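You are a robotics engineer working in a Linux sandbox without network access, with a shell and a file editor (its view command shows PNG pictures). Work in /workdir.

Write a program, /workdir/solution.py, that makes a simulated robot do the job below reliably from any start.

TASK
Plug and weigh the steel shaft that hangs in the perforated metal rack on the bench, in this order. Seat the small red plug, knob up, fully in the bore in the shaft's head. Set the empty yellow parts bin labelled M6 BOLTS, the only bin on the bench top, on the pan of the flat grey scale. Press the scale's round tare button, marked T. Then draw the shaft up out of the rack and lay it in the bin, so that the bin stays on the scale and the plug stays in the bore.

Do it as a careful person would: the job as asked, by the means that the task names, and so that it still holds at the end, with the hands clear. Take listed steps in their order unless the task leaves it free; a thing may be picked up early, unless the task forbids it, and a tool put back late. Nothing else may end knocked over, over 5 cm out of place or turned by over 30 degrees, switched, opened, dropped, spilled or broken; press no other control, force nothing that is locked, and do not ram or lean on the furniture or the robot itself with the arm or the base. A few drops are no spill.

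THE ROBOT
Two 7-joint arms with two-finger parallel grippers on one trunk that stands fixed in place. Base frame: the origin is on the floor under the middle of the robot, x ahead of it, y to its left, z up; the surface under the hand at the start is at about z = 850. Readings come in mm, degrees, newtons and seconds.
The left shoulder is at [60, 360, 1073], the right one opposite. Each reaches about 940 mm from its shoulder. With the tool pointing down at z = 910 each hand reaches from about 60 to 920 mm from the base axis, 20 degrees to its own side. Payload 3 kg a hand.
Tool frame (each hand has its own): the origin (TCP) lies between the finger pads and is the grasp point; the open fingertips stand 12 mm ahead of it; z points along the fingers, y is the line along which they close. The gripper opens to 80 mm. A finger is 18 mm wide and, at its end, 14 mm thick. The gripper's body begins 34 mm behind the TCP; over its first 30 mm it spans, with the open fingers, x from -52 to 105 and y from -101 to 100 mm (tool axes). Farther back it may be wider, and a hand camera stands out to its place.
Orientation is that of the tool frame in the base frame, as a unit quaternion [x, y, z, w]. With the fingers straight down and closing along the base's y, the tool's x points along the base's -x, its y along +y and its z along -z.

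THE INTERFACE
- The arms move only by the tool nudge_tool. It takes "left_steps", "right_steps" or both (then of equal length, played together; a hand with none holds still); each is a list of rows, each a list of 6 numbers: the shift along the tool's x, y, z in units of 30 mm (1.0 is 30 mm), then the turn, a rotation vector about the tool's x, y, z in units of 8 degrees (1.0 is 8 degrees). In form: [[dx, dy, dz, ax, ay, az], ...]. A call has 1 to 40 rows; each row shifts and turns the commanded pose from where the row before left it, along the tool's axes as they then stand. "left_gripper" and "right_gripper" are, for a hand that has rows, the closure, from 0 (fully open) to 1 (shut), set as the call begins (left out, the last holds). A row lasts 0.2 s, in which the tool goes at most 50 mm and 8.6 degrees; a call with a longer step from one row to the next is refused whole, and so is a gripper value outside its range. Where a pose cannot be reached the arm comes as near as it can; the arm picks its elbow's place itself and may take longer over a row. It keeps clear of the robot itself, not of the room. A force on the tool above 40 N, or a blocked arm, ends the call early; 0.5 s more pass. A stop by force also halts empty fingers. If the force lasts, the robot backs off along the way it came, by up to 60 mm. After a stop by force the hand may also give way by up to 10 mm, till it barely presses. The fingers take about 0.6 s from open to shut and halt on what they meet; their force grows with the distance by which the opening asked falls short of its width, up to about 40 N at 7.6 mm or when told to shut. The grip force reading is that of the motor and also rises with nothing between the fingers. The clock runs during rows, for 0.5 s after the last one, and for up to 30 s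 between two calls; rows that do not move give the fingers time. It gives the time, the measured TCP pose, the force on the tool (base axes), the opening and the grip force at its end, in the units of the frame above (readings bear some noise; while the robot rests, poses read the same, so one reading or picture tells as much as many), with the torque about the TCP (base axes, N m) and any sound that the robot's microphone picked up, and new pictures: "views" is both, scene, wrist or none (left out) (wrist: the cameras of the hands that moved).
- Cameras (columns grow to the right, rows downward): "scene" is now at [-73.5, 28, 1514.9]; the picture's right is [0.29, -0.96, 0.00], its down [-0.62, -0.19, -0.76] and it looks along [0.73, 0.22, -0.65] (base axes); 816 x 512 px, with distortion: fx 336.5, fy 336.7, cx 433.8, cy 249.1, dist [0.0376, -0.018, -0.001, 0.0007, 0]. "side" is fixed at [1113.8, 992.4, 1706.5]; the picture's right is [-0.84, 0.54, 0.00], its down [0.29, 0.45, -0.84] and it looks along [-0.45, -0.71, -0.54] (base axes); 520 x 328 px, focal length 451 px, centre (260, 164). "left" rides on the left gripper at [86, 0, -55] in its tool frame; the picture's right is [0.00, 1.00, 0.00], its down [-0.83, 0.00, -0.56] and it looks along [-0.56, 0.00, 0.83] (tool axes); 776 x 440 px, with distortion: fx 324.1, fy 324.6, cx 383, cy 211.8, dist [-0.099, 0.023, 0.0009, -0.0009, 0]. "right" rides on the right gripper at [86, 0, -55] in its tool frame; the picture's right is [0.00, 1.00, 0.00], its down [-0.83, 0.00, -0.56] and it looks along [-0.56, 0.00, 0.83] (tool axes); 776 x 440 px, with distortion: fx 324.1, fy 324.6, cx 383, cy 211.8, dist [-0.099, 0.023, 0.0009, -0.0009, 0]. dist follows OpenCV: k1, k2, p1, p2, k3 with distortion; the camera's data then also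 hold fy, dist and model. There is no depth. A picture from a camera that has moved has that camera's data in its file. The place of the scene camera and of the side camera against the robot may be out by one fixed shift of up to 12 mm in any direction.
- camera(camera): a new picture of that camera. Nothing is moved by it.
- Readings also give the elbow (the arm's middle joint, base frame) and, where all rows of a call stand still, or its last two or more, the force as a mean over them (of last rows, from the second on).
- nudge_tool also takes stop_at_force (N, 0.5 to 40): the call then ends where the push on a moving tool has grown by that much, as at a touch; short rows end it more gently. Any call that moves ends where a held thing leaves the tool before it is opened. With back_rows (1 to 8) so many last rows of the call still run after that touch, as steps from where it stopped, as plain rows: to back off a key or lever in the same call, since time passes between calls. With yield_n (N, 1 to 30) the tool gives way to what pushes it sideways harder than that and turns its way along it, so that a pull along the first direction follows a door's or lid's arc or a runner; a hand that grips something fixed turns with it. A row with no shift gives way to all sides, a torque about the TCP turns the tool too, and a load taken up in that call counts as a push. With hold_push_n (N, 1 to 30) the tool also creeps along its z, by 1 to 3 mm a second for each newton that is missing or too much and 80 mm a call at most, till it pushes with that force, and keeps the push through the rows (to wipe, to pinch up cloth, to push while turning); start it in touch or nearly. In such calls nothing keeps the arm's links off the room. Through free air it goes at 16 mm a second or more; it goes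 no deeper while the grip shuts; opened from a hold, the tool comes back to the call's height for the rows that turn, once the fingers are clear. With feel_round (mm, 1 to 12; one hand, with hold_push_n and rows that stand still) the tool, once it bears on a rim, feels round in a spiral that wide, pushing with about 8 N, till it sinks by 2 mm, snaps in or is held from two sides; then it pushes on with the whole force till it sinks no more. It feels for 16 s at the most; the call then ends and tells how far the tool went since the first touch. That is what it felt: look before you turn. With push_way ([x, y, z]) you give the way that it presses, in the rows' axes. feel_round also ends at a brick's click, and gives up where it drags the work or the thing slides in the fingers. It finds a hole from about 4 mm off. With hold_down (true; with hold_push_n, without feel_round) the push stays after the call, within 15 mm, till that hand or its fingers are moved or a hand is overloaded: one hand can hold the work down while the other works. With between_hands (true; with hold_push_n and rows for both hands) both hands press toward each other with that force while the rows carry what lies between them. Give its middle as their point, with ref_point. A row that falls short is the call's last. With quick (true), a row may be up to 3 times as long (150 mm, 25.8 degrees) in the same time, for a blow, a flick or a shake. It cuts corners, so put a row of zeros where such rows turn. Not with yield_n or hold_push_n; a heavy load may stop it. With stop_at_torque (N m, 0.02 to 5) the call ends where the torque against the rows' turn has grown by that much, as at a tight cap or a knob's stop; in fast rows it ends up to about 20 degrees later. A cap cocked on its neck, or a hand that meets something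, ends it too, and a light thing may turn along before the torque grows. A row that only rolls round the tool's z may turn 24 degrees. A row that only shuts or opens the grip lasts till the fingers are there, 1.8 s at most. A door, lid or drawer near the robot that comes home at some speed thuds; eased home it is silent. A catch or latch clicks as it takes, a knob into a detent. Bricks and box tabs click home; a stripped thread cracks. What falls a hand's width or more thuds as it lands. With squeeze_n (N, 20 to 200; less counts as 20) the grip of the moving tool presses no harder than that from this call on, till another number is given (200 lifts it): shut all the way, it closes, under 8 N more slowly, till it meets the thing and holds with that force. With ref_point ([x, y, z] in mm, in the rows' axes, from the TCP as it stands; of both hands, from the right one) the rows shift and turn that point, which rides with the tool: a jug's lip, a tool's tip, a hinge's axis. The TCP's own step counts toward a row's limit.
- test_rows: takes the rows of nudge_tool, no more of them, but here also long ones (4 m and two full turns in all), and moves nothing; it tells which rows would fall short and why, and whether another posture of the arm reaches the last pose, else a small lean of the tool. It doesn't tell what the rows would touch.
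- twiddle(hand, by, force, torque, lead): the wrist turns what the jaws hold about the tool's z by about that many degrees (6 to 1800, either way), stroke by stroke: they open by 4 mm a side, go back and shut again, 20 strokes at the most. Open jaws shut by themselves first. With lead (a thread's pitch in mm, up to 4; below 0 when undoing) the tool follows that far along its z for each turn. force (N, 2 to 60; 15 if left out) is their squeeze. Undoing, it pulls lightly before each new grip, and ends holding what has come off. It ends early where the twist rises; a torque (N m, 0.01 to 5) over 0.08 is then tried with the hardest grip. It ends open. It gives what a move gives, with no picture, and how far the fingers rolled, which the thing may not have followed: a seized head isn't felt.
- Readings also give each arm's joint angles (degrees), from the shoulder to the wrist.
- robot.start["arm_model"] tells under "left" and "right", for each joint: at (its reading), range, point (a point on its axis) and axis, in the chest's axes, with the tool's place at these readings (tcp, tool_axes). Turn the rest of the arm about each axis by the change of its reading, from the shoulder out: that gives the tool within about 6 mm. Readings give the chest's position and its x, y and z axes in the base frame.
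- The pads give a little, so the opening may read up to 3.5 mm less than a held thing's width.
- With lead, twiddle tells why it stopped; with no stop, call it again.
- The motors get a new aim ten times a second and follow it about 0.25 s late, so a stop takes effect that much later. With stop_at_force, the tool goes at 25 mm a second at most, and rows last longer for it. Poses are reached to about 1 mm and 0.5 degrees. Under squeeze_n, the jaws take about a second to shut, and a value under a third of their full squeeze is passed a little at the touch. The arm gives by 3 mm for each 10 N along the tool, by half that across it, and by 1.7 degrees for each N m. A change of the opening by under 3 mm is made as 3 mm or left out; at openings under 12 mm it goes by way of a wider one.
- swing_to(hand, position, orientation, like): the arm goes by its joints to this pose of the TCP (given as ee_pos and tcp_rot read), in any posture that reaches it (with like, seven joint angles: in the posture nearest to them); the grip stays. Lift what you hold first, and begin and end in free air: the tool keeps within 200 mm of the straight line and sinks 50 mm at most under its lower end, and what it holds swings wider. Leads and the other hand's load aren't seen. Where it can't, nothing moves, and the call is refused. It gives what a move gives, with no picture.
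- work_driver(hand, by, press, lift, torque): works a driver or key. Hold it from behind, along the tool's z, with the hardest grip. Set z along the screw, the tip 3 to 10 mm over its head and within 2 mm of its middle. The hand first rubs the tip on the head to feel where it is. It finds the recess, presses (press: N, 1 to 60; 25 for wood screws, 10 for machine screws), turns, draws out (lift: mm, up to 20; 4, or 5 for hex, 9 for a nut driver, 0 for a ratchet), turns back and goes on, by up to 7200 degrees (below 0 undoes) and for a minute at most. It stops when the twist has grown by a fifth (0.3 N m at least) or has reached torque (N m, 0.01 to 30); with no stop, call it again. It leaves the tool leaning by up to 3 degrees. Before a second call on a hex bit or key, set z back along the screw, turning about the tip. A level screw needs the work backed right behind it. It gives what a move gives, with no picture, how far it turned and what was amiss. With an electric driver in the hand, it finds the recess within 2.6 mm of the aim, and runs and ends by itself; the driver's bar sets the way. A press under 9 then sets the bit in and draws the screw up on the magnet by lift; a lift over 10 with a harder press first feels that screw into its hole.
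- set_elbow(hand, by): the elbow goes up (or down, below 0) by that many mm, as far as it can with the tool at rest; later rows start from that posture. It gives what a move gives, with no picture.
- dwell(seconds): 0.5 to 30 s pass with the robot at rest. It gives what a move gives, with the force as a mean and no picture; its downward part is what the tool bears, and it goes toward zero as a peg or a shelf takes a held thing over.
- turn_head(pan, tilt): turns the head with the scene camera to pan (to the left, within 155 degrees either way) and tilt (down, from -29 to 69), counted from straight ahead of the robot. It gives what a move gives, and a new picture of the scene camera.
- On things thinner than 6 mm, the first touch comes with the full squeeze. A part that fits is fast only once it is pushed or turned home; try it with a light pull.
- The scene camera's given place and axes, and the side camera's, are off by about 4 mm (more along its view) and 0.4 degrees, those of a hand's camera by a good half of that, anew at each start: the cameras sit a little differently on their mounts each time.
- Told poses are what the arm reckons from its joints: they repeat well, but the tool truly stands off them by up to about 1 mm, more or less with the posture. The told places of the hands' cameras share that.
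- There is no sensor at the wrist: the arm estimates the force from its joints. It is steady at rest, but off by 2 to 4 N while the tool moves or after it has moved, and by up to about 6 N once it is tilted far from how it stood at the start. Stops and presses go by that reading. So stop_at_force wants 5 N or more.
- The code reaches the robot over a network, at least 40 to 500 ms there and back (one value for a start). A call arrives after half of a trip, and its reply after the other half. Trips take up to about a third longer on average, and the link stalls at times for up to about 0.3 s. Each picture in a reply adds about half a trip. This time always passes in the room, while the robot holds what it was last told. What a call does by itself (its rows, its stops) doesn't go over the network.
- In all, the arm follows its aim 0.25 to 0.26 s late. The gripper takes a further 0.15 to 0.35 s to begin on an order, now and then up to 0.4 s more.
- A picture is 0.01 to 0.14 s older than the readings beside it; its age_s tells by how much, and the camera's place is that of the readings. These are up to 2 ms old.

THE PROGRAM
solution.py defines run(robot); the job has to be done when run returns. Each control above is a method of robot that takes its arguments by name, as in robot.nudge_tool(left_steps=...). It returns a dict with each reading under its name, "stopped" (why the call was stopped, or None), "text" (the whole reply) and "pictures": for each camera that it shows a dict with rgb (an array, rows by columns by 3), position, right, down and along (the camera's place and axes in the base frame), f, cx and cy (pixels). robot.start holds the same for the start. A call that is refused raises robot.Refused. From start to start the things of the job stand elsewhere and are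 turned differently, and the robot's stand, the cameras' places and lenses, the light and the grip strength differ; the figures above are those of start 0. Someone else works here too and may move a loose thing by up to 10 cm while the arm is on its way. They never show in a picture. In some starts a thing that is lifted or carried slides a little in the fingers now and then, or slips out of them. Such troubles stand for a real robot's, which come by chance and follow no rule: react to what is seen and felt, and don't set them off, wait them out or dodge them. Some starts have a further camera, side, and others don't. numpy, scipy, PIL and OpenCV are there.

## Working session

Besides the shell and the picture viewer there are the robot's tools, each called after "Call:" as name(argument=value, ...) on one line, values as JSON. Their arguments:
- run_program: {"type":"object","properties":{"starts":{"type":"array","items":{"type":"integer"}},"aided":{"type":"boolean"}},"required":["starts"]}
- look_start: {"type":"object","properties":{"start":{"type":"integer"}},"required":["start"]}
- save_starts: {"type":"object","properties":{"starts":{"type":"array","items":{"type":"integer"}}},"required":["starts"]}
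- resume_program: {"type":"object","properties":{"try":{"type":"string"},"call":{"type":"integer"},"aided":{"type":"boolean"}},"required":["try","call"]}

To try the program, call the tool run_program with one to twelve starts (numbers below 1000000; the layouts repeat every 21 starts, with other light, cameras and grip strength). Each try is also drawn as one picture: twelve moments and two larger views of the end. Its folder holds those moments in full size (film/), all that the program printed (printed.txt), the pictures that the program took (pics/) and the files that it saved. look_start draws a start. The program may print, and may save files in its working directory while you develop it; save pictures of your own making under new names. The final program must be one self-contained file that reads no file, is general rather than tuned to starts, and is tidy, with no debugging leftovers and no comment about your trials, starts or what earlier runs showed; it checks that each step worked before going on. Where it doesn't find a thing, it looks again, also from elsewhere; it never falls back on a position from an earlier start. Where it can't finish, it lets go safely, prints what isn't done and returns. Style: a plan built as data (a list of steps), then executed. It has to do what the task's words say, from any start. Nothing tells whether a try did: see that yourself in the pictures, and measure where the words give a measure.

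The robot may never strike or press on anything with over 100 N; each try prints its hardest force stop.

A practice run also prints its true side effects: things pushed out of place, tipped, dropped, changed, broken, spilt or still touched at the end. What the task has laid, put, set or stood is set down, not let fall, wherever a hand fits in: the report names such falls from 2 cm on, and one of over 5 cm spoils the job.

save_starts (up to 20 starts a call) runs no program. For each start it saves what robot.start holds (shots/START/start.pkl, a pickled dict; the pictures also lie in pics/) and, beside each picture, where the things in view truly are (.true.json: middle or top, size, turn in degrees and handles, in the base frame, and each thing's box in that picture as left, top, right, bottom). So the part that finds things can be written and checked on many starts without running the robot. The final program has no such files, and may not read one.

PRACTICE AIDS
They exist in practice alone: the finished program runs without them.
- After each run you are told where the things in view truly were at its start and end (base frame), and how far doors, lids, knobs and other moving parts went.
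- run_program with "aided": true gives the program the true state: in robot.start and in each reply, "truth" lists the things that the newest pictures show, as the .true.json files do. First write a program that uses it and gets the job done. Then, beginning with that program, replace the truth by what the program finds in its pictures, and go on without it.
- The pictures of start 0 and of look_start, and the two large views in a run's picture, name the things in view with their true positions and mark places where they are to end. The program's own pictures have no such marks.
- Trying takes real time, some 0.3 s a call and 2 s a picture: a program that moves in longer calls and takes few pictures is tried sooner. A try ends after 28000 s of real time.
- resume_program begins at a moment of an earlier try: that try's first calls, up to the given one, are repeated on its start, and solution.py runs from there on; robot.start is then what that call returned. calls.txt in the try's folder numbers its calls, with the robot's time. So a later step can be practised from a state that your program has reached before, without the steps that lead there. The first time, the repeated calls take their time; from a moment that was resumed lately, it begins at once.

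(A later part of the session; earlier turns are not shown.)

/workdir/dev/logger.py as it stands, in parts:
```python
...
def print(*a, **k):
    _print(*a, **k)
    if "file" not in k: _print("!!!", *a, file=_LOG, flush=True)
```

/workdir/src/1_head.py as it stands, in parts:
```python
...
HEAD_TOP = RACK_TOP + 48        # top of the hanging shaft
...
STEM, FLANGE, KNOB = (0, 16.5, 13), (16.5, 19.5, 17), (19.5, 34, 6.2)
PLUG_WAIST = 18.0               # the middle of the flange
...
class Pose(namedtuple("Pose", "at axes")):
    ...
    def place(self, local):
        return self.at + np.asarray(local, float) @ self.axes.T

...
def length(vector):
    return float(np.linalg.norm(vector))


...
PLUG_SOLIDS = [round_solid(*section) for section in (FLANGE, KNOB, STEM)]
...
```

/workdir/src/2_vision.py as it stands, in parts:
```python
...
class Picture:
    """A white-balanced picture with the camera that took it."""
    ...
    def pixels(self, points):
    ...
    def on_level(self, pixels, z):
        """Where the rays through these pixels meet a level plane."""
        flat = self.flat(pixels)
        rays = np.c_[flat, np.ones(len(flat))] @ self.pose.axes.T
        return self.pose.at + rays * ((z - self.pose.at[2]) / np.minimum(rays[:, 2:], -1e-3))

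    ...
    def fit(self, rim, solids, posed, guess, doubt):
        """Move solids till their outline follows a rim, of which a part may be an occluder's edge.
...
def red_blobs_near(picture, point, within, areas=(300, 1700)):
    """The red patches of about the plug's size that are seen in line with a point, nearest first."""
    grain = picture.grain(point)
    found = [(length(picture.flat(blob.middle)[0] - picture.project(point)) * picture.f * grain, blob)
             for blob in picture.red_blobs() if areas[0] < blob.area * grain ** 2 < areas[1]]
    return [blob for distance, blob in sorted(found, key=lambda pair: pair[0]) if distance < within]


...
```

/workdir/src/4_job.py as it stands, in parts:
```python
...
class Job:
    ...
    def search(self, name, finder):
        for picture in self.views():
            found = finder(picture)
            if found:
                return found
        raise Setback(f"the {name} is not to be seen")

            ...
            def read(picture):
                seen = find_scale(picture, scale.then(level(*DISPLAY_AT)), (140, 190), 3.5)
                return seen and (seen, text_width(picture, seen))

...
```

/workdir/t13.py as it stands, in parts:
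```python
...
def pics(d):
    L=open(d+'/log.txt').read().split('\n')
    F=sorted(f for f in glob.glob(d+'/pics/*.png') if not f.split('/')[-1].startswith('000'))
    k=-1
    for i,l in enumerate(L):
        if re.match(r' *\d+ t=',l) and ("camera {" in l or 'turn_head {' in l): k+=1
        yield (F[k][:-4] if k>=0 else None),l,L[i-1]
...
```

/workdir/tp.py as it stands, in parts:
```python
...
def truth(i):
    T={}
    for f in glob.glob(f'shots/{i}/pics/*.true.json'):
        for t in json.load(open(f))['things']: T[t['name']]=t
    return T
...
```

Call:
run_program(starts=[3034,3035,3036,3037,3038,3039,3040,3041,3042,3043,3044,3045])

```text
start 3034: the program ran to its end; ended at 210 s after 102 calls; force stops 0; side effects: none; picture: runs/060_start3034/film.png
truly, at the start (base frame, mm): red bore plug middle [445.0, -156.0, 867.0], turned -141.0 degrees; shaft bore at A4 top [750.0, 232.0, 999.0], turned -90.0 degrees; yellow parts bin middle [572.0, 331.0, 893.0], turned 180.0 degrees; kitchen scale pan top [573.0, 20.0, 868.0], turned -90.0 degrees; kitchen scale tare button middle [469.0, -35.0, 869.0], slid to -0.0 (shut 0.0, open 2.0); steel shaft middle [750.0, 232.0, 948.0], turned -16.0 degrees; kitchen scale middle [555.0, 20.0, 859.0], turned -90.0 degrees
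truly, at the end (base frame, mm): red bore plug middle [572.0, 107.0, 899.0], turned -26.0 degrees; shaft bore at A4 top [573.0, 66.0, 895.0], turned -1.0 degrees; yellow parts bin middle [580.0, 23.0, 911.0], turned 179.0 degrees; kitchen scale pan top [573.0, 20.0, 868.0], turned -90.0 degrees; kitchen scale tare button middle [469.0, -35.0, 869.0], slid to -0.0 (shut 0.0, open 2.0); steel shaft middle [574.0, 16.0, 889.0], turned 11.0 degrees
truly, parts that move: kitchen scale tare button slides from 0 (shut) to 2 (open) mm: -0 at the start, -0 to 1.6 on the way, -0 at the end; clamp wedge bolt slides from 0 (shut) to 72 (open) mm: 0 at the start, 0 to 0 on the way, 0 at the end; right bench drawer slides from 0 (shut) to 340 (open) mm: 0 at the start, 0 to 0 on the way, 0 at the end; left bench drawer slides from 0 (shut) to 340 (open) mm: 0 at the start, 0 to 0 on the way, 0 at the end
Done.

start 3035: the program ran to its end; ended at 198 s after 98 calls; force stops 0; side effects: none; picture: runs/060_start3035/film.png
truly, at the start (base frame, mm): red bore plug middle [641.0, -707.0, 867.0], turned -22.0 degrees; shaft bore at A4 top [750.0, -168.0, 999.0], turned -90.0 degrees; yellow parts bin middle [575.0, 42.0, 893.0], turned -169.0 degrees; kitchen scale pan top [573.0, -380.0, 868.0], turned -90.0 degrees; kitchen scale tare button middle [469.0, -435.0, 869.0], slid to -0.0 (shut 0.0, open 2.0); steel shaft middle [750.0, -168.0, 948.0], turned -16.0 degrees; kitchen scale middle [555.0, -380.0, 859.0], turned -90.0 degrees
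truly, at the end (base frame, mm): red bore plug middle [567.0, -468.0, 899.0], turned -12.0 degrees; shaft bore at A4 top [568.0, -427.0, 895.0], turned 179.0 degrees; yellow parts bin middle [580.0, -374.0, 911.0], turned 1.0 degrees; kitchen scale pan top [573.0, -380.0, 868.0], turned -90.0 degrees; kitchen scale tare button middle [469.0, -435.0, 869.0], slid to -0.0 (shut 0.0, open 2.0); steel shaft middle [570.0, -377.0, 890.0], turned -155.0 degrees
truly, parts that move: kitchen scale tare button slides from 0 (shut) to 2 (open) mm: -0 at the start, -0 to 1.6 on the way, -0 at the end; right bench drawer slides from 0 (shut) to 340 (open) mm: 0 at the start, 0 to 0 on the way, 0 at the end; clamp wedge bolt slides from 0 (shut) to 72 (open) mm: 0 at the start, 0 to 0 on the way, 0 at the end; leak tester start button slides from 0 (shut) to 4 (open) mm: -0 at the start, -0 to -0 on the way, -0 at the end; left bench drawer slides from 0 (shut) to 340 (open) mm: 0 at the start, 0 to 0 on the way, 0 at the end
Done.

start 3036: the program ran to its end; ended at 220 s after 100 calls; force stops 0; side effects: none; picture: runs/060_start3036/film.png
truly, at the start (base frame, mm): red bore plug middle [648.0, -243.0, 867.0], turned 110.0 degrees; shaft bore at A4 top [750.0, 332.0, 999.0], turned -90.0 degrees; yellow parts bin middle [538.0, 532.0, 893.0], turned -47.0 degrees; kitchen scale pan top [573.0, 120.0, 868.0], turned -90.0 degrees; kitchen scale tare button middle [469.0, 65.0, 869.0], slid to -0.0 (shut 0.0, open 2.0); steel shaft middle [750.0, 332.0, 948.0], turned -16.0 degrees; kitchen scale middle [555.0, 120.0, 859.0], turned -90.0 degrees
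truly, at the end (base frame, mm): red bore plug middle [558.0, 31.0, 900.0], turned 164.0 degrees; shaft bore at A4 top [560.0, 72.0, 895.0], turned -175.0 degrees; yellow parts bin middle [580.0, 126.0, 911.0], turned 1.0 degrees; kitchen scale pan top [573.0, 120.0, 868.0], turned -90.0 degrees; kitchen scale tare button middle [469.0, 65.0, 869.0], slid to -0.0 (shut 0.0, open 2.0); steel shaft middle [562.0, 122.0, 889.0], turned -12.0 degrees
truly, parts that move: kitchen scale tare button slides from 0 (shut) to 2 (open) mm: -0 at the start, -0 to 1.6 on the way, -0 at the end; right bench drawer slides from 0 (shut) to 340 (open) mm: 0 at the start, 0 to 0 on the way, 0 at the end; clamp wedge bolt slides from 0 (shut) to 72 (open) mm: 0 at the start, 0 to 0 on the way, 0 at the end; leak tester start button slides from 0 (shut) to 4 (open) mm: -0 at the start, -0 to -0 on the way, -0 at the end; left bench drawer slides from 0 (shut) to 340 (open) mm: 0 at the start, 0 to 0 on the way, 0 at the end; leak tester power switch turns from 0 (shut) to 90 (open) degrees: 0 at the start, 0 to 0 on the way, 0 at the end
Done.

start 3037: the program ran to its end; ended at 210 s after 110 calls; force stops 0; side effects: none; picture: runs/060_start3037/film.png
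truly, at the start (base frame, mm): red bore plug middle [581.0, -452.0, 867.0], turned 100.0 degrees; shaft bore at A4 top [750.0, -68.0, 999.0], turned -90.0 degrees; yellow parts bin middle [565.0, -41.0, 893.0], turned 3.0 degrees; kitchen scale pan top [573.0, -280.0, 868.0], turned -90.0 degrees; kitchen scale tare button middle [469.0, -335.0, 869.0], slid to -0.0 (shut 0.0, open 2.0); steel shaft middle [750.0, -68.0, 948.0], turned -16.0 degrees
truly, at the end (base frame, mm): red bore plug middle [575.0, -363.0, 899.0], turned 146.0 degrees; shaft bore at A4 top [575.0, -323.0, 895.0], turned -180.0 degrees; yellow parts bin middle [580.0, -276.0, 911.0], turned 2.0 degrees; kitchen scale pan top [573.0, -280.0, 868.0], turned -90.0 degrees; kitchen scale tare button middle [469.0, -335.0, 869.0], slid to -0.0 (shut 0.0, open 2.0); steel shaft middle [575.0, -272.0, 890.0], turned -153.0 degrees
truly, parts that move: kitchen scale tare button slides from 0 (shut) to 2 (open) mm: -0 at the start, -0 to 1.7 on the way, -0 at the end; clamp wedge bolt slides from 0 (shut) to 72 (open) mm: 0 at the start, 0 to 0 on the way, 0 at the end; right bench drawer slides from 0 (shut) to 340 (open) mm: 0 at the start, 0 to 0 on the way, 0 at the end
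Done.

start 3038: the program ran to its end; ended at 206 s after 104 calls; force stops 0; side effects: none; picture: runs/060_start3038/film.png
truly, at the start (base frame, mm): red bore plug middle [575.0, -367.0, 867.0], turned 157.0 degrees; shaft bore at A4 top [750.0, 82.0, 999.0], turned -90.0 degrees; yellow parts bin middle [523.0, 196.0, 893.0], turned 55.0 degrees; kitchen scale pan top [573.0, -130.0, 868.0], turned -90.0 degrees; kitchen scale tare button middle [469.0, -185.0, 869.0], slid to -0.0 (shut 0.0, open 2.0); steel shaft middle [750.0, 82.0, 948.0], turned -16.0 degrees
truly, at the end (base frame, mm): red bore plug middle [570.0, -217.0, 899.0], turned 178.0 degrees; shaft bore at A4 top [569.0, -177.0, 895.0], turned -179.0 degrees; yellow parts bin middle [576.0, -125.0, 911.0], turned 3.0 degrees; kitchen scale pan top [573.0, -130.0, 868.0], turned -90.0 degrees; kitchen scale tare button middle [469.0, -185.0, 869.0], slid to -0.0 (shut 0.0, open 2.0); steel shaft middle [569.0, -126.0, 890.0], turned -153.0 degrees
truly, parts that move: kitchen scale tare button slides from 0 (shut) to 2 (open) mm: -0 at the start, -0 to 1.6 on the way, -0 at the end; clamp wedge bolt slides from 0 (shut) to 72 (open) mm: 0 at the start, 0 to 0 on the way, 0 at the end; right bench drawer slides from 0 (shut) to 340 (open) mm: 0 at the start, 0 to 0 on the way, 0 at the end; left bench drawer slides from 0 (shut) to 340 (open) mm: 0 at the start, 0 to 0 on the way, 0 at the end
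Done.

start 3039: the program ran to its end; ended at 199 s after 97 calls; force stops 0; side effects: none; picture: runs/060_start3039/film.png
truly, at the start (base frame, mm): red bore plug middle [378.0, -870.0, 867.0], turned -86.0 degrees; shaft bore at A4 top [550.0, -368.0, 999.0], turned -90.0 degrees; yellow parts bin middle [381.0, -145.0, 893.0], turned -170.0 degrees; kitchen scale pan top [373.0, -580.0, 868.0], turned -90.0 degrees; kitchen scale tare button middle [269.0, -635.0, 869.0], slid to -0.0 (shut 0.0, open 2.0); steel shaft middle [550.0, -368.0, 948.0], turned -16.0 degrees; clamp wedge bolt middle [720.0, -10.0, 1138.0], slid to 0.0 (shut 0.0, open 72.0); red sealing clamp middle [791.0, 100.0, 1232.0], turned to 100.0 degrees (shut 0.0, open 100.0); kitchen scale middle [355.0, -580.0, 859.0], turned -90.0 degrees
truly, at the end (base frame, mm): red bore plug middle [383.0, -494.0, 899.0], turned 18.0 degrees; shaft bore at A4 top [382.0, -535.0, 895.0], turned -4.0 degrees; yellow parts bin middle [377.0, -583.0, 911.0], turned 177.0 degrees; kitchen scale pan top [373.0, -580.0, 868.0], turned -90.0 degrees; kitchen scale tare button middle [269.0, -635.0, 869.0], slid to -0.0 (shut 0.0, open 2.0); steel shaft middle [380.0, -586.0, 889.0], turned 8.0 degrees
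truly, parts that move: kitchen scale tare button slides from 0 (shut) to 2 (open) mm: -0 at the start, -0 to 1.5 on the way, -0 at the end; clamp wedge bolt slides from 0 (shut) to 72 (open) mm: 0 at the start, 0 to 0 on the way, 0 at the end; red sealing clamp turns from 0 (shut) to 100 (open) degrees: 100 at the start, 100 to 100 on the way, 100 at the end; right bench drawer slides from 0 (shut) to 340 (open) mm: 0 at the start, 0 to 0 on the way, 0 at the end; leak tester start button slides from 0 (shut) to 4 (open) mm: -0 at the start, -0 to -0 on the way, -0 at the end; leak tester power switch turns from 0 (shut) to 90 (open) degrees: 0 at the start, 0 to 0 on the way, 0 at the end; left bench drawer slides from 0 (shut) to 340 (open) mm: 0 at the start, 0 to 0 on the way, 0 at the end
Done.

start 3040: the program ran to its end; ended at 180 s after 100 calls; force stops 0; side effects: none; picture: runs/060_start3040/film.png
truly, at the start (base frame, mm): red bore plug middle [523.0, -723.0, 867.0], turned -149.0 degrees; shaft bore at A4 top [750.0, -168.0, 999.0], turned -90.0 degrees; yellow parts bin middle [533.0, -90.0, 893.0], turned 46.0 degrees; kitchen scale pan top [573.0, -380.0, 868.0], turned -90.0 degrees; kitchen scale tare button middle [469.0, -435.0, 869.0], slid to -0.0 (shut 0.0, open 2.0); steel shaft middle [750.0, -168.0, 948.0], turned -16.0 degrees
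truly, at the end (base frame, mm): red bore plug middle [580.0, -461.0, 899.0], turned -10.0 degrees; shaft bore at A4 top [581.0, -421.0, 895.0], turned -173.0 degrees; yellow parts bin middle [586.0, -377.0, 911.0], turned 1.0 degrees; kitchen scale pan top [573.0, -380.0, 868.0], turned -90.0 degrees; kitchen scale tare button middle [469.0, -435.0, 869.0], slid to -0.0 (shut 0.0, open 2.0); steel shaft middle [581.0, -370.0, 889.0], turned -10.0 degrees
truly, parts that move: kitchen scale tare button slides from 0 (shut) to 2 (open) mm: -0 at the start, -0 to 1.8 on the way, -0 at the end; clamp wedge bolt slides from 0 (shut) to 72 (open) mm: 0 at the start, 0 to 0 on the way, 0 at the end; right bench drawer slides from 0 (shut) to 340 (open) mm: 0 at the start, 0 to 0 on the way, 0 at the end
Done.

start 3041: the program ran to its end; ended at 222 s after 110 calls; force stops 0; side effects: none; picture: runs/060_start3041/film.png
truly, at the start (base frame, mm): red bore plug middle [373.0, -395.0, 867.0], turned 55.0 degrees; shaft bore at A4 top [550.0, 32.0, 999.0], turned -90.0 degrees; yellow parts bin middle [348.0, 212.0, 893.0], turned -170.0 degrees; kitchen scale pan top [373.0, -180.0, 868.0], turned -90.0 degrees; kitchen scale tare button middle [269.0, -235.0, 869.0], slid to -0.0 (shut 0.0, open 2.0); steel shaft middle [550.0, 32.0, 948.0], turned -16.0 degrees; clamp wedge bolt middle [720.0, 390.0, 1138.0], slid to 0.0 (shut 0.0, open 72.0)
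truly, at the end (base frame, mm): red bore plug middle [371.0, -90.0, 899.0], turned 178.0 degrees; shaft bore at A4 top [372.0, -131.0, 895.0], turned -1.0 degrees; yellow parts bin middle [383.0, -180.0, 911.0], turned 179.0 degrees; kitchen scale pan top [373.0, -180.0, 868.0], turned -90.0 degrees; kitchen scale tare button middle [269.0, -235.0, 869.0], slid to -0.0 (shut 0.0, open 2.0); steel shaft middle [373.0, -182.0, 889.0], turned 10.0 degrees
truly, parts that move: kitchen scale tare button slides from 0 (shut) to 2 (open) mm: -0 at the start, -0 to 1.7 on the way, -0 at the end; clamp wedge bolt slides from 0 (shut) to 72 (open) mm: 0 at the start, 0 to 0 on the way, 0 at the end; right bench drawer slides from 0 (shut) to 340 (open) mm: 0 at the start, 0 to 0 on the way, 0 at the end; leak tester start button slides from 0 (shut) to 4 (open) mm: -0 at the start, -0 to -0 on the way, -0 at the end; left bench drawer slides from 0 (shut) to 340 (open) mm: 0 at the start, 0 to 0 on the way, 0 at the end
Done.

start 3042: the program ran to its end; ended at 210 s after 111 calls; force stops 0; side effects: none; picture: runs/060_start3042/film.png
truly, at the start (base frame, mm): red bore plug middle [368.0, -259.0, 867.0], turned 34.0 degrees; shaft bore at A4 top [600.0, 282.0, 999.0], turned -90.0 degrees; yellow parts bin middle [409.0, 344.0, 893.0], turned 21.0 degrees; kitchen scale pan top [423.0, 70.0, 868.0], turned -90.0 degrees; kitchen scale tare button middle [319.0, 15.0, 869.0], slid to -0.0 (shut 0.0, open 2.0); steel shaft middle [600.0, 282.0, 948.0], turned -16.0 degrees; clamp wedge bolt middle [770.0, 640.0, 1138.0], slid to 0.0 (shut 0.0, open 72.0)
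truly, at the end (base frame, mm): red bore plug middle [419.0, -11.0, 899.0], turned -6.0 degrees; shaft bore at A4 top [420.0, 30.0, 895.0], turned 180.0 degrees; yellow parts bin middle [427.0, 77.0, 911.0], turned 3.0 degrees; kitchen scale pan top [423.0, 70.0, 868.0], turned -90.0 degrees; kitchen scale tare button middle [319.0, 15.0, 869.0], slid to -0.0 (shut 0.0, open 2.0); steel shaft middle [421.0, 80.0, 890.0], turned -154.0 degrees
truly, parts that move: kitchen scale tare button slides from 0 (shut) to 2 (open) mm: -0 at the start, -0 to 1.7 on the way, -0 at the end; clamp wedge bolt slides from 0 (shut) to 72 (open) mm: 0 at the start, 0 to 0 on the way, 0 at the end; right bench drawer slides from 0 (shut) to 340 (open) mm: 0 at the start, 0 to 0 on the way, 0 at the end; left bench drawer slides from 0 (shut) to 340 (open) mm: 0 at the start, 0 to 0 on the way, 0 at the end
Done.

start 3043: the program ran to its end; ended at 247 s after 117 calls; force stops 0; side effects: none; picture: runs/060_start3043/film.png
truly, at the start (base frame, mm): red bore plug middle [371.0, -447.0, 867.0], turned 56.0 degrees; shaft bore at A4 top [600.0, 82.0, 999.0], turned -90.0 degrees; yellow parts bin middle [415.0, 344.0, 893.0], turned -23.0 degrees; kitchen scale pan top [423.0, -130.0, 868.0], turned -90.0 degrees; kitchen scale tare button middle [319.0, -185.0, 869.0], slid to -0.0 (shut 0.0, open 2.0); steel shaft middle [600.0, 82.0, 948.0], turned -16.0 degrees; clamp wedge bolt middle [770.0, 440.0, 1138.0], slid to 0.0 (shut 0.0, open 72.0); red sealing clamp middle [841.0, 550.0, 1232.0], turned to 100.0 degrees (shut 0.0, open 100.0); kitchen scale middle [405.0, -130.0, 859.0], turned -90.0 degrees
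truly, at the end (base frame, mm): red bore plug middle [422.0, -209.0, 899.0], turned 1.0 degrees; shaft bore at A4 top [422.0, -168.0, 895.0], turned -179.0 degrees; yellow parts bin middle [431.0, -124.0, 911.0], turned 1.0 degrees; kitchen scale pan top [423.0, -130.0, 868.0], turned -90.0 degrees; kitchen scale tare button middle [319.0, -185.0, 869.0], slid to -0.0 (shut 0.0, open 2.0); steel shaft middle [421.0, -117.0, 890.0], turned -153.0 degrees
truly, parts that move: kitchen scale tare button slides from 0 (shut) to 2 (open) mm: -0 at the start, -0 to 1.7 on the way, -0 at the end; clamp wedge bolt slides from 0 (shut) to 72 (open) mm: 0 at the start, 0 to 0 on the way, 0 at the end; red sealing clamp turns from 0 (shut) to 100 (open) degrees: 100 at the start, 100 to 100 on the way, 100 at the end; right bench drawer slides from 0 (shut) to 340 (open) mm: 0 at the start, 0 to 0 on the way, 0 at the end; leak tester start button slides from 0 (shut) to 4 (open) mm: -0 at the start, -0 to -0 on the way, -0 at the end; leak tester power switch turns from 0 (shut) to 90 (open) degrees: 0 at the start, 0 to 0 on the way, 0 at the end; left bench drawer slides from 0 (shut) to 340 (open) mm: 0 at the start, 0 to 0 on the way, 0 at the end
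Done.

start 3044: the program ran to its end; ended at 212 s after 109 calls; force stops 0; side effects: none; picture: runs/060_start3044/film.png
truly, at the start (base frame, mm): red bore plug middle [565.0, -291.0, 867.0], turned 41.0 degrees; shaft bore at A4 top [800.0, 82.0, 999.0], turned -90.0 degrees; yellow parts bin middle [605.0, 248.0, 893.0], turned 79.0 degrees; kitchen scale pan top [623.0, -130.0, 868.0], turned -90.0 degrees; kitchen scale tare button middle [519.0, -185.0, 869.0], slid to -0.0 (shut 0.0, open 2.0); steel shaft middle [800.0, 82.0, 948.0], turned -16.0 degrees; kitchen scale middle [605.0, -130.0, 859.0], turned -90.0 degrees
truly, at the end (base frame, mm): red bore plug middle [621.0, -209.0, 899.0], turned -13.0 degrees; shaft bore at A4 top [623.0, -169.0, 895.0], turned 179.0 degrees; yellow parts bin middle [630.0, -126.0, 911.0], turned 2.0 degrees; kitchen scale pan top [623.0, -130.0, 868.0], turned -90.0 degrees; kitchen scale tare button middle [519.0, -185.0, 869.0], slid to -0.0 (shut 0.0, open 2.0); steel shaft middle [624.0, -118.0, 890.0], turned -155.0 degrees
truly, parts that move: kitchen scale tare button slides from 0 (shut) to 2 (open) mm: -0 at the start, -0 to 1.6 on the way, -0 at the end; clamp wedge bolt slides from 0 (shut) to 72 (open) mm: 0 at the start, 0 to 0 on the way, 0 at the end; right bench drawer slides from 0 (shut) to 340 (open) mm: 0 at the start, 0 to 0 on the way, 0 at the end; leak tester start button slides from 0 (shut) to 4 (open) mm: -0 at the start, -0 to -0 on the way, -0 at the end; left bench drawer slides from 0 (shut) to 340 (open) mm: 0 at the start, 0 to 0 on the way, 0 at the end
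Done.

start 3045: the program ran to its end; ended at 195 s after 101 calls; force stops 0; side effects: none; picture: runs/060_start3045/film.png
truly, at the start (base frame, mm): red bore plug middle [637.0, -281.0, 867.0], turned -26.0 degrees; shaft bore at A4 top [800.0, 182.0, 999.0], turned -90.0 degrees; yellow parts bin middle [603.0, 329.0, 893.0], turned 172.0 degrees; kitchen scale pan top [623.0, -30.0, 868.0], turned -90.0 degrees; kitchen scale tare button middle [519.0, -85.0, 869.0], slid to -0.0 (shut 0.0, open 2.0); steel shaft middle [800.0, 182.0, 948.0], turned -16.0 degrees; kitchen scale middle [605.0, -30.0, 859.0], turned -90.0 degrees
truly, at the end (base frame, mm): red bore plug middle [627.0, 53.0, 899.0], turned 28.0 degrees; shaft bore at A4 top [627.0, 12.0, 895.0], turned 0.0 degrees; yellow parts bin middle [625.0, -28.0, 911.0], turned 179.0 degrees; kitchen scale pan top [623.0, -30.0, 868.0], turned -90.0 degrees; kitchen scale tare button middle [519.0, -85.0, 869.0], slid to -0.0 (shut 0.0, open 2.0); steel shaft middle [627.0, -38.0, 890.0], turned 27.0 degrees
truly, parts that move: kitchen scale tare button slides from 0 (shut) to 2 (open) mm: -0 at the start, -0 to 1.7 on the way, -0 at the end; clamp wedge bolt slides from 0 (shut) to 72 (open) mm: 0 at the start, 0 to 0 on the way, 0 at the end; right bench drawer slides from 0 (shut) to 340 (open) mm: 0 at the start, 0 to 0 on the way, 0 at the end; left bench drawer slides from 0 (shut) to 340 (open) mm: 0 at the start, 0 to 0 on the way, 0 at the end; leak tester start button slides from 0 (shut) to 4 (open) mm: -0 at the start, -0 to -0 on the way, -0 at the end
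Done.
```

```bash
cd /workdir && cat > /tmp/tb.py <<'E'
import sys,re; sys.path.insert(0,'/workdir')
from tp import *
from PIL import Image
def load(p):
    d=json.load(open(p[:-4]+'.json')); d['rgb']=np.array(Image.open(p).convert('RGB')); return Picture(d)
E1=[];E2=[];A=[]
for d in sorted(glob.glob('runs/05[3689]_*/log.txt')+glob.glob('runs/060_*/log.txt')):
    st=int(re.search(r'start(\d+)',d).group(1)); true=np.array(truth(st%21)['steel shaft']['centre'][:2],float)
    L=open(d).read().split('\n'); pics=sorted(glob.glob(d[:-7]+'pics/*.png')); pics=[p for p in pics if '/000_' not in p]
    n=-1
    for l in L:
        if re.search(r" camera \{|turn_head \{",l): n+=1
        if 'plug_is_seated>picture' in l and n<len(pics):
            pic=load(pics[n]); bore=np.r_[true,HEAD_TOP]; seat=bore-STEM[1]*Z
            for blob in red_blobs_near(pic,bore,25)[:1]:
                pose,share=pic.fit(blob.rim,PLUG_SOLIDS[:2],level,[*seat,0],[5,5,2,1])
                ray=pic.on_level(pic.pixels(pose.place(PLUG_WAIST*Z)),seat[2]+PLUG_WAIST)[0]
                v=bore-pic.pose.at; ang=math.degrees(math.acos(-v[2]/length(v)))
                E1.append(pose.at[:2]-true);E2.append(ray[:2]-true);A.append(ang)
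                if ang>15: print(d[5:-8],'%.0f'%ang,E1[-1],E2[-1],'dz %.1f'%(pose.at[2]-seat[2]))
E1,E2,A=map(np.array,(E1,E2,A))
for m in (A<15,A>=15): print(m.sum(),[(np.round(np.sqrt((E[m]**2).mean(0)),2),np.round(abs(E[m]).max(0),1)) for E in (E1,E2)])
E
python3 /tmp/tb.py
```

```text
056_start3025 20 [ 0.6 -1.3] [ 0.5 -1.3] dz 0.2
060_start3039 20 [-3.   1.6] [-1.3 -0.5] dz -7.1
50 [(array([1.6, 1.5]), array([4.6, 3.8])), (array([1.7, 1.6]), array([4.3, 4. ]))]
2 [(array([2.1, 1.4]), array([3. , 1.6])), (array([1., 1.]), array([1.3, 1.3]))]
```

Call:
run_program(starts=[3046,3047,3048,3049,3050,3051,3052,3053,3054,3055,3056,3057])

```text
start 3046: the program ran to its end; ended at 186 s after 97 calls; force stops 0; side effects: none; picture: runs/061_start3046/film.png
truly, at the start (base frame, mm): red bore plug middle [459.0, -862.0, 867.0], turned 50.0 degrees; shaft bore at A4 top [550.0, -368.0, 999.0], turned -90.0 degrees; yellow parts bin middle [350.0, -124.0, 893.0], turned -71.0 degrees; kitchen scale pan top [373.0, -580.0, 868.0], turned -90.0 degrees; kitchen scale tare button middle [269.0, -635.0, 869.0], slid to -0.0 (shut 0.0, open 2.0); steel shaft middle [550.0, -368.0, 948.0], turned -16.0 degrees; clamp wedge bolt middle [720.0, -10.0, 1138.0], slid to 0.0 (shut 0.0, open 72.0); red sealing clamp middle [791.0, 100.0, 1232.0], turned to 100.0 degrees (shut 0.0, open 100.0)
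truly, at the end (base frame, mm): red bore plug middle [369.0, -487.0, 900.0], turned -177.0 degrees; shaft bore at A4 top [369.0, -528.0, 895.0], turned -2.0 degrees; yellow parts bin middle [371.0, -582.0, 911.0], turned 179.0 degrees; kitchen scale pan top [373.0, -580.0, 868.0], turned -90.0 degrees; kitchen scale tare button middle [269.0, -635.0, 869.0], slid to -0.0 (shut 0.0, open 2.0); steel shaft middle [369.0, -579.0, 889.0], turned 10.0 degrees
truly, parts that move: kitchen scale tare button slides from 0 (shut) to 2 (open) mm: -0 at the start, -0 to 1.6 on the way, -0 at the end; clamp wedge bolt slides from 0 (shut) to 72 (open) mm: 0 at the start, 0 to 0 on the way, 0 at the end; red sealing clamp turns from 0 (shut) to 100 (open) degrees: 100 at the start, 100 to 100 on the way, 100 at the end; right bench drawer slides from 0 (shut) to 340 (open) mm: 0 at the start, 0 to 0 on the way, 0 at the end; leak tester start button slides from 0 (shut) to 4 (open) mm: -0 at the start, -0 to -0 on the way, -0 at the end; leak tester power switch turns from 0 (shut) to 90 (open) degrees: 0 at the start, 0 to 0 on the way, 0 at the end; left bench drawer slides from 0 (shut) to 340 (open) mm: 0 at the start, 0 to 0 on the way, 0 at the end
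Done.

start 3047: the program ran to its end; ended at 189 s after 105 calls; force stops 0; side effects: none; picture: runs/061_start3047/film.png
truly, at the start (base frame, mm): red bore plug middle [495.0, -231.0, 867.0], turned 2.0 degrees; shaft bore at A4 top [650.0, 232.0, 999.0], turned -90.0 degrees; yellow parts bin middle [455.0, 274.0, 893.0], turned -3.0 degrees; kitchen scale pan top [473.0, 20.0, 868.0], turned -90.0 degrees; kitchen scale tare button middle [369.0, -35.0, 869.0], slid to -0.0 (shut 0.0, open 2.0); steel shaft middle [650.0, 232.0, 948.0], turned -16.0 degrees; clamp wedge bolt middle [820.0, 590.0, 1138.0], slid to 0.0 (shut 0.0, open 72.0); kitchen scale middle [455.0, 20.0, 859.0], turned -90.0 degrees
truly, at the end (base frame, mm): red bore plug middle [485.0, -56.0, 899.0], turned -2.0 degrees; shaft bore at A4 top [484.0, -16.0, 895.0], turned 179.0 degrees; yellow parts bin middle [481.0, 27.0, 911.0], turned 3.0 degrees; kitchen scale pan top [473.0, 20.0, 868.0], turned -90.0 degrees; kitchen scale tare button middle [369.0, -35.0, 869.0], slid to -0.0 (shut 0.0, open 2.0); steel shaft middle [482.0, 35.0, 889.0], turned -169.0 degrees
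truly, parts that move: kitchen scale tare button slides from 0 (shut) to 2 (open) mm: -0 at the start, -0 to 1.7 on the way, -0 at the end; clamp wedge bolt slides from 0 (shut) to 72 (open) mm: 0 at the start, 0 to 0 on the way, 0 at the end; right bench drawer slides from 0 (shut) to 340 (open) mm: 0 at the start, 0 to 0 on the way, 0 at the end; left bench drawer slides from 0 (shut) to 340 (open) mm: 0 at the start, 0 to 0 on the way, 0 at the end
Done.

start 3048: the program ran to its end; ended at 207 s after 109 calls; force stops 0; side effects: none; picture: runs/061_start3048/film.png
truly, at the start (base frame, mm): red bore plug middle [509.0, -323.0, 867.0], turned -33.0 degrees; shaft bore at A4 top [700.0, 282.0, 999.0], turned -90.0 degrees; yellow parts bin middle [523.0, 392.0, 893.0], turned 25.0 degrees; kitchen scale pan top [523.0, 70.0, 868.0], turned -90.0 degrees; kitchen scale tare button middle [419.0, 15.0, 869.0], slid to -0.0 (shut 0.0, open 2.0); steel shaft middle [700.0, 282.0, 948.0], turned -16.0 degrees; kitchen scale middle [505.0, 70.0, 859.0], turned -90.0 degrees
truly, at the end (base frame, mm): red bore plug middle [522.0, -21.0, 899.0], turned -168.0 degrees; shaft bore at A4 top [521.0, 20.0, 895.0], turned 178.0 degrees; yellow parts bin middle [523.0, 76.0, 911.0], turned 3.0 degrees; kitchen scale pan top [523.0, 70.0, 868.0], turned -90.0 degrees; kitchen scale tare button middle [419.0, 15.0, 869.0], slid to -0.0 (shut 0.0, open 2.0); steel shaft middle [521.0, 70.0, 889.0], turned -170.0 degrees
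truly, parts that move: kitchen scale tare button slides from 0 (shut) to 2 (open) mm: -0 at the start, -0 to 1.7 on the way, -0 at the end; clamp wedge bolt slides from 0 (shut) to 72 (open) mm: 0 at the start, 0 to 0 on the way, 0 at the end; right bench drawer slides from 0 (shut) to 340 (open) mm: 0 at the start, 0 to 0 on the way, 0 at the end; left bench drawer slides from 0 (shut) to 340 (open) mm: 0 at the start, 0 to 0 on the way, 0 at the end
Done.

start 3049: the program ran to its end; ended at 274 s after 138 calls; force stops 0; side effects: none; picture: runs/061_start3049/film.png
truly, at the start (base frame, mm): red bore plug middle [766.0, -382.0, 867.0], turned -24.0 degrees; shaft bore at A4 top [900.0, 182.0, 999.0], turned -90.0 degrees; yellow parts bin middle [663.0, 310.0, 893.0], turned 5.0 degrees; kitchen scale pan top [723.0, -30.0, 868.0], turned -90.0 degrees; kitchen scale tare button middle [619.0, -85.0, 869.0], slid to -0.0 (shut 0.0, open 2.0); steel shaft middle [900.0, 182.0, 948.0], turned -16.0 degrees; kitchen scale middle [705.0, -30.0, 859.0], turned -90.0 degrees
truly, at the end (base frame, mm): red bore plug middle [719.0, 49.0, 899.0], turned 20.0 degrees; shaft bore at A4 top [720.0, 9.0, 895.0], turned -3.0 degrees; yellow parts bin middle [730.0, -31.0, 911.0], turned 179.0 degrees; kitchen scale pan top [723.0, -30.0, 868.0], turned -90.0 degrees; kitchen scale tare button middle [619.0, -85.0, 869.0], slid to -0.0 (shut 0.0, open 2.0); steel shaft middle [721.0, -42.0, 890.0], turned 5.0 degrees
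truly, parts that move: kitchen scale tare button slides from 0 (shut) to 2 (open) mm: -0 at the start, -0 to 1.6 on the way, -0 at the end; clamp wedge bolt slides from 0 (shut) to 72 (open) mm: 0 at the start, 0 to 0 on the way, 0 at the end; right bench drawer slides from 0 (shut) to 340 (open) mm: 0 at the start, 0 to 0 on the way, 0 at the end; left bench drawer slides from 0 (shut) to 340 (open) mm: 0 at the start, 0 to 0 on the way, 0 at the end; leak tester start button slides from 0 (shut) to 4 (open) mm: -0 at the start, -0 to -0 on the way, -0 at the end; leak tester power switch turns from 0 (shut) to 90 (open) degrees: 0 at the start, 0 to 0 on the way, 0 at the end
Done.

start 3050: the program ran to its end; ended at 237 s after 114 calls; force stops 0; side effects: none; picture: runs/061_start3050/film.png
truly, at the start (base frame, mm): red bore plug middle [418.0, -255.0, 867.0], turned -40.0 degrees; shaft bore at A4 top [600.0, 82.0, 999.0], turned -90.0 degrees; yellow parts bin middle [418.0, 252.0, 893.0], turned -150.0 degrees; kitchen scale pan top [423.0, -130.0, 868.0], turned -90.0 degrees; kitchen scale tare button middle [319.0, -185.0, 869.0], slid to -0.0 (shut 0.0, open 2.0); steel shaft middle [600.0, 82.0, 948.0], turned -16.0 degrees; clamp wedge bolt middle [770.0, 440.0, 1138.0], slid to 0.0 (shut 0.0, open 72.0); red sealing clamp middle [841.0, 550.0, 1232.0], turned to 100.0 degrees (shut 0.0, open 100.0)
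truly, at the end (base frame, mm): red bore plug middle [423.0, -45.0, 899.0], turned -3.0 degrees; shaft bore at A4 top [423.0, -85.0, 895.0], turned -11.0 degrees; yellow parts bin middle [434.0, -131.0, 911.0], turned 179.0 degrees; kitchen scale pan top [423.0, -130.0, 868.0], turned -90.0 degrees; kitchen scale tare button middle [319.0, -185.0, 869.0], slid to -0.0 (shut 0.0, open 2.0); steel shaft middle [424.0, -136.0, 890.0], turned 2.0 degrees
truly, parts that move: kitchen scale tare button slides from 0 (shut) to 2 (open) mm: -0 at the start, -0 to 1.8 on the way, -0 at the end; clamp wedge bolt slides from 0 (shut) to 72 (open) mm: 0 at the start, 0 to 0 on the way, 0 at the end; red sealing clamp turns from 0 (shut) to 100 (open) degrees: 100 at the start, 100 to 100 on the way, 100 at the end; right bench drawer slides from 0 (shut) to 340 (open) mm: 0 at the start, 0 to 0 on the way, 0 at the end; leak tester start button slides from 0 (shut) to 4 (open) mm: -0 at the start, -0 to -0 on the way, -0 at the end; left bench drawer slides from 0 (shut) to 340 (open) mm: 0 at the start, 0 to 0 on the way, 0 at the end
Done.

start 3051: the program ran to its end; ended at 220 s after 100 calls; force stops 0; side effects: none; picture: runs/061_start3051/film.png
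truly, at the start (base frame, mm): red bore plug middle [561.0, -355.0, 867.0], turned -44.0 degrees; shaft bore at A4 top [800.0, 182.0, 999.0], turned -90.0 degrees; yellow parts bin middle [575.0, 433.0, 893.0], turned 103.0 degrees; kitchen scale pan top [623.0, -30.0, 868.0], turned -90.0 degrees; kitchen scale tare button middle [519.0, -85.0, 869.0], slid to -0.0 (shut 0.0, open 2.0); steel shaft middle [800.0, 182.0, 948.0], turned -16.0 degrees; kitchen scale middle [605.0, -30.0, 859.0], turned -90.0 degrees
truly, at the end (base frame, mm): red bore plug middle [614.0, 51.0, 899.0], turned 9.0 degrees; shaft bore at A4 top [616.0, 11.0, 895.0], turned 0.0 degrees; yellow parts bin middle [624.0, -31.0, 911.0], turned 178.0 degrees; kitchen scale pan top [623.0, -30.0, 868.0], turned -90.0 degrees; kitchen scale tare button middle [519.0, -85.0, 869.0], slid to -0.0 (shut 0.0, open 2.0); steel shaft middle [618.0, -40.0, 889.0], turned 12.0 degrees
truly, parts that move: kitchen scale tare button slides from 0 (shut) to 2 (open) mm: -0 at the start, -0 to 1.6 on the way, -0 at the end; clamp wedge bolt slides from 0 (shut) to 72 (open) mm: 0 at the start, 0 to 0 on the way, 0 at the end; right bench drawer slides from 0 (shut) to 340 (open) mm: 0 at the start, 0 to 0 on the way, 0 at the end; leak tester start button slides from 0 (shut) to 4 (open) mm: -0 at the start, -0 to -0 on the way, -0 at the end; leak tester power switch turns from 0 (shut) to 90 (open) degrees: 0 at the start, 0 to 0 on the way, 0 at the end; left bench drawer slides from 0 (shut) to 340 (open) mm: 0 at the start, 0 to 0 on the way, 0 at the end
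Done.

start 3052: the program ran to its end; ended at 290 s after 143 calls; force stops 0; side effects: none; picture: runs/061_start3052/film.png
truly, at the start (base frame, mm): red bore plug middle [768.0, -379.0, 867.0], turned 122.0 degrees; shaft bore at A4 top [900.0, 182.0, 999.0], turned -90.0 degrees; yellow parts bin middle [716.0, 215.0, 893.0], turned -19.0 degrees; kitchen scale pan top [723.0, -30.0, 868.0], turned -90.0 degrees; kitchen scale tare button middle [619.0, -85.0, 869.0], slid to -0.0 (shut 0.0, open 2.0); steel shaft middle [900.0, 182.0, 948.0], turned -16.0 degrees
truly, at the end (base frame, mm): red bore plug middle [723.0, 53.0, 899.0], turned -175.0 degrees; shaft bore at A4 top [723.0, 12.0, 895.0], turned -1.0 degrees; yellow parts bin middle [727.0, -34.0, 911.0], turned 178.0 degrees; kitchen scale pan top [723.0, -30.0, 868.0], turned -90.0 degrees; kitchen scale tare button middle [619.0, -85.0, 869.0], slid to -0.0 (shut 0.0, open 2.0); steel shaft middle [724.0, -38.0, 889.0], turned 10.0 degrees
truly, parts that move: kitchen scale tare button slides from 0 (shut) to 2 (open) mm: -0 at the start, -0 to 1.6 on the way, -0 at the end; clamp wedge bolt slides from 0 (shut) to 72 (open) mm: 0 at the start, 0 to 0 on the way, 0 at the end; right bench drawer slides from 0 (shut) to 340 (open) mm: 0 at the start, 0 to 0 on the way, 0 at the end; left bench drawer slides from 0 (shut) to 340 (open) mm: 0 at the start, 0 to 0 on the way, 0 at the end; leak tester start button slides from 0 (shut) to 4 (open) mm: -0 at the start, -0 to -0 on the way, -0 at the end
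Done.

start 3053: the program ran to its end; ended at 194 s after 106 calls; force stops 0; side effects: none; picture: runs/061_start3053/film.png
truly, at the start (base frame, mm): red bore plug middle [506.0, -214.0, 867.0], turned -104.0 degrees; shaft bore at A4 top [800.0, 282.0, 999.0], turned -90.0 degrees; yellow parts bin middle [609.0, 309.0, 893.0], turned -152.0 degrees; kitchen scale pan top [623.0, 70.0, 868.0], turned -90.0 degrees; kitchen scale tare button middle [519.0, 15.0, 869.0], slid to -0.0 (shut 0.0, open 2.0); steel shaft middle [800.0, 282.0, 948.0], turned -16.0 degrees; kitchen scale middle [605.0, 70.0, 859.0], turned -90.0 degrees
truly, at the end (base frame, mm): red bore plug middle [619.0, 155.0, 899.0], turned -4.0 degrees; shaft bore at A4 top [620.0, 114.0, 895.0], turned -1.0 degrees; yellow parts bin middle [627.0, 66.0, 911.0], turned 179.0 degrees; kitchen scale pan top [623.0, 70.0, 868.0], turned -90.0 degrees; kitchen scale tare button middle [519.0, 15.0, 869.0], slid to -0.0 (shut 0.0, open 2.0); steel shaft middle [621.0, 63.0, 889.0], turned 11.0 degrees
truly, parts that move: kitchen scale tare button slides from 0 (shut) to 2 (open) mm: -0 at the start, -0 to 1.7 on the way, -0 at the end; right bench drawer slides from 0 (shut) to 340 (open) mm: 0 at the start, 0 to 0 on the way, 0 at the end; clamp wedge bolt slides from 0 (shut) to 72 (open) mm: 0 at the start, 0 to 0 on the way, 0 at the end
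Done.

start 3054: the program ran to its end; ended at 202 s after 111 calls; force stops 0; side effects: none; picture: runs/061_start3054/film.png
truly, at the start (base frame, mm): red bore plug middle [335.0, -274.0, 867.0], turned 65.0 degrees; shaft bore at A4 top [550.0, 232.0, 999.0], turned -90.0 degrees; yellow parts bin middle [357.0, 329.0, 893.0], turned -163.0 degrees; kitchen scale pan top [373.0, 20.0, 868.0], turned -90.0 degrees; kitchen scale tare button middle [269.0, -35.0, 869.0], slid to -0.0 (shut 0.0, open 2.0); steel shaft middle [550.0, 232.0, 948.0], turned -16.0 degrees; kitchen scale middle [355.0, 20.0, 859.0], turned -90.0 degrees; clamp wedge bolt middle [720.0, 590.0, 1138.0], slid to 0.0 (shut 0.0, open 72.0)
truly, at the end (base frame, mm): red bore plug middle [373.0, 106.0, 900.0], turned 163.0 degrees; shaft bore at A4 top [374.0, 65.0, 895.0], turned -19.0 degrees; yellow parts bin middle [383.0, 11.0, 911.0], turned 178.0 degrees; kitchen scale pan top [373.0, 20.0, 868.0], turned -90.0 degrees; kitchen scale tare button middle [269.0, -35.0, 869.0], slid to -0.0 (shut 0.0, open 2.0); steel shaft middle [375.0, 14.0, 889.0], turned 1.0 degrees
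truly, parts that move: kitchen scale tare button slides from 0 (shut) to 2 (open) mm: -0 at the start, -0 to 1.7 on the way, -0 at the end; clamp wedge bolt slides from 0 (shut) to 72 (open) mm: 0 at the start, 0 to 0 on the way, 0 at the end; right bench drawer slides from 0 (shut) to 340 (open) mm: 0 at the start, 0 to 0 on the way, 0 at the end; left bench drawer slides from 0 (shut) to 340 (open) mm: 0 at the start, 0 to 0 on the way, 0 at the end
Done.

start 3055: the program ran to its end; ended at 185 s after 103 calls; force stops 0; side effects: none; picture: runs/061_start3055/film.png
truly, at the start (base frame, mm): red bore plug middle [445.0, -156.0, 867.0], turned -141.0 degrees; shaft bore at A4 top [750.0, 232.0, 999.0], turned -90.0 degrees; yellow parts bin middle [572.0, 330.0, 893.0], turned 180.0 degrees; kitchen scale pan top [573.0, 20.0, 868.0], turned -90.0 degrees; kitchen scale tare button middle [469.0, -35.0, 869.0], slid to -0.0 (shut 0.0, open 2.0); steel shaft middle [750.0, 232.0, 948.0], turned -16.0 degrees; kitchen scale middle [555.0, 20.0, 859.0], turned -90.0 degrees
truly, at the end (base frame, mm): red bore plug middle [576.0, 103.0, 899.0], turned -8.0 degrees; shaft bore at A4 top [576.0, 63.0, 895.0], turned 0.0 degrees; yellow parts bin middle [578.0, 20.0, 911.0], turned 178.0 degrees; kitchen scale pan top [573.0, 20.0, 868.0], turned -90.0 degrees; kitchen scale tare button middle [469.0, -35.0, 869.0], slid to -0.0 (shut 0.0, open 2.0); steel shaft middle [576.0, 12.0, 890.0], turned 27.0 degrees
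truly, parts that move: kitchen scale tare button slides from 0 (shut) to 2 (open) mm: -0 at the start, -0 to 1.6 on the way, -0 at the end; clamp wedge bolt slides from 0 (shut) to 72 (open) mm: 0 at the start, 0 to 0 on the way, 0 at the end; right bench drawer slides from 0 (shut) to 340 (open) mm: 0 at the start, 0 to 0 on the way, 0 at the end; left bench drawer slides from 0 (shut) to 340 (open) mm: 0 at the start, 0 to 0 on the way, 0 at the end
Done.

start 3056: the program ran to its end; ended at 266 s after 139 calls; force stops 0; side effects: none; picture: runs/061_start3056/film.png
truly, at the start (base frame, mm): red bore plug middle [641.0, -707.0, 867.0], turned -22.0 degrees; shaft bore at A4 top [750.0, -168.0, 999.0], turned -90.0 degrees; yellow parts bin middle [575.0, 42.0, 893.0], turned -169.0 degrees; kitchen scale pan top [573.0, -380.0, 868.0], turned -90.0 degrees; kitchen scale tare button middle [469.0, -435.0, 869.0], slid to -0.0 (shut 0.0, open 2.0); steel shaft middle [750.0, -168.0, 948.0], turned -16.0 degrees; clamp wedge bolt middle [920.0, 190.0, 1138.0], slid to 0.0 (shut 0.0, open 72.0); kitchen scale middle [555.0, -380.0, 859.0], turned -90.0 degrees
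truly, at the end (base frame, mm): red bore plug middle [571.0, -465.0, 899.0], turned -103.0 degrees; shaft bore at A4 top [571.0, -424.0, 895.0], turned -180.0 degrees; yellow parts bin middle [584.0, -378.0, 911.0], turned 2.0 degrees; kitchen scale pan top [573.0, -380.0, 868.0], turned -90.0 degrees; kitchen scale tare button middle [469.0, -435.0, 869.0], slid to -0.0 (shut 0.0, open 2.0); steel shaft middle [572.0, -374.0, 890.0], turned -153.0 degrees
truly, parts that move: kitchen scale tare button slides from 0 (shut) to 2 (open) mm: -0 at the start, -0 to 1.6 on the way, -0 at the end; clamp wedge bolt slides from 0 (shut) to 72 (open) mm: 0 at the start, 0 to 0 on the way, 0 at the end; right bench drawer slides from 0 (shut) to 340 (open) mm: 0 at the start, 0 to 0 on the way, 0 at the end; leak tester start button slides from 0 (shut) to 4 (open) mm: -0 at the start, -0 to -0 on the way, -0 at the end; left bench drawer slides from 0 (shut) to 340 (open) mm: 0 at the start, 0 to 0 on the way, 0 at the end
seat the plug in the shaft's bore: the fingers have no good hold of the plug
seat the plug in the shaft's bore: the fingers have no good hold of the plug
Done.

start 3057: the program ran to its end; ended at 203 s after 108 calls; force stops 0; side effects: none; picture: runs/061_start3057/film.png
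truly, at the start (base frame, mm): red bore plug middle [648.0, -243.0, 867.0], turned 110.0 degrees; shaft bore at A4 top [750.0, 332.0, 999.0], turned -90.0 degrees; yellow parts bin middle [538.0, 532.0, 893.0], turned -47.0 degrees; kitchen scale pan top [573.0, 120.0, 868.0], turned -90.0 degrees; kitchen scale tare button middle [469.0, 65.0, 869.0], slid to -0.0 (shut 0.0, open 2.0); steel shaft middle [750.0, 332.0, 948.0], turned -16.0 degrees
truly, at the end (base frame, mm): red bore plug middle [568.0, 29.0, 899.0], turned 3.0 degrees; shaft bore at A4 top [569.0, 70.0, 895.0], turned -178.0 degrees; yellow parts bin middle [579.0, 125.0, 911.0], turned 1.0 degrees; kitchen scale pan top [573.0, 120.0, 868.0], turned -90.0 degrees; kitchen scale tare button middle [469.0, 65.0, 869.0], slid to -0.0 (shut 0.0, open 2.0); steel shaft middle [570.0, 120.0, 890.0], turned -28.0 degrees
truly, parts that move: kitchen scale tare button slides from 0 (shut) to 2 (open) mm: -0 at the start, -0 to 1.6 on the way, -0 at the end; clamp wedge bolt slides from 0 (shut) to 72 (open) mm: 0 at the start, 0 to 0 on the way, 0 at the end; right bench drawer slides from 0 (shut) to 340 (open) mm: 0 at the start, 0 to 0 on the way, 0 at the end; leak tester start button slides from 0 (shut) to 4 (open) mm: -0 at the start, -0 to -0 on the way, -0 at the end; left bench drawer slides from 0 (shut) to 340 (open) mm: 0 at the start, 0 to 0 on the way, 0 at the end; leak tester power switch turns from 0 (shut) to 90 (open) degrees: 0 at the start, 0 to 0 on the way, 0 at the end
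Done.
```

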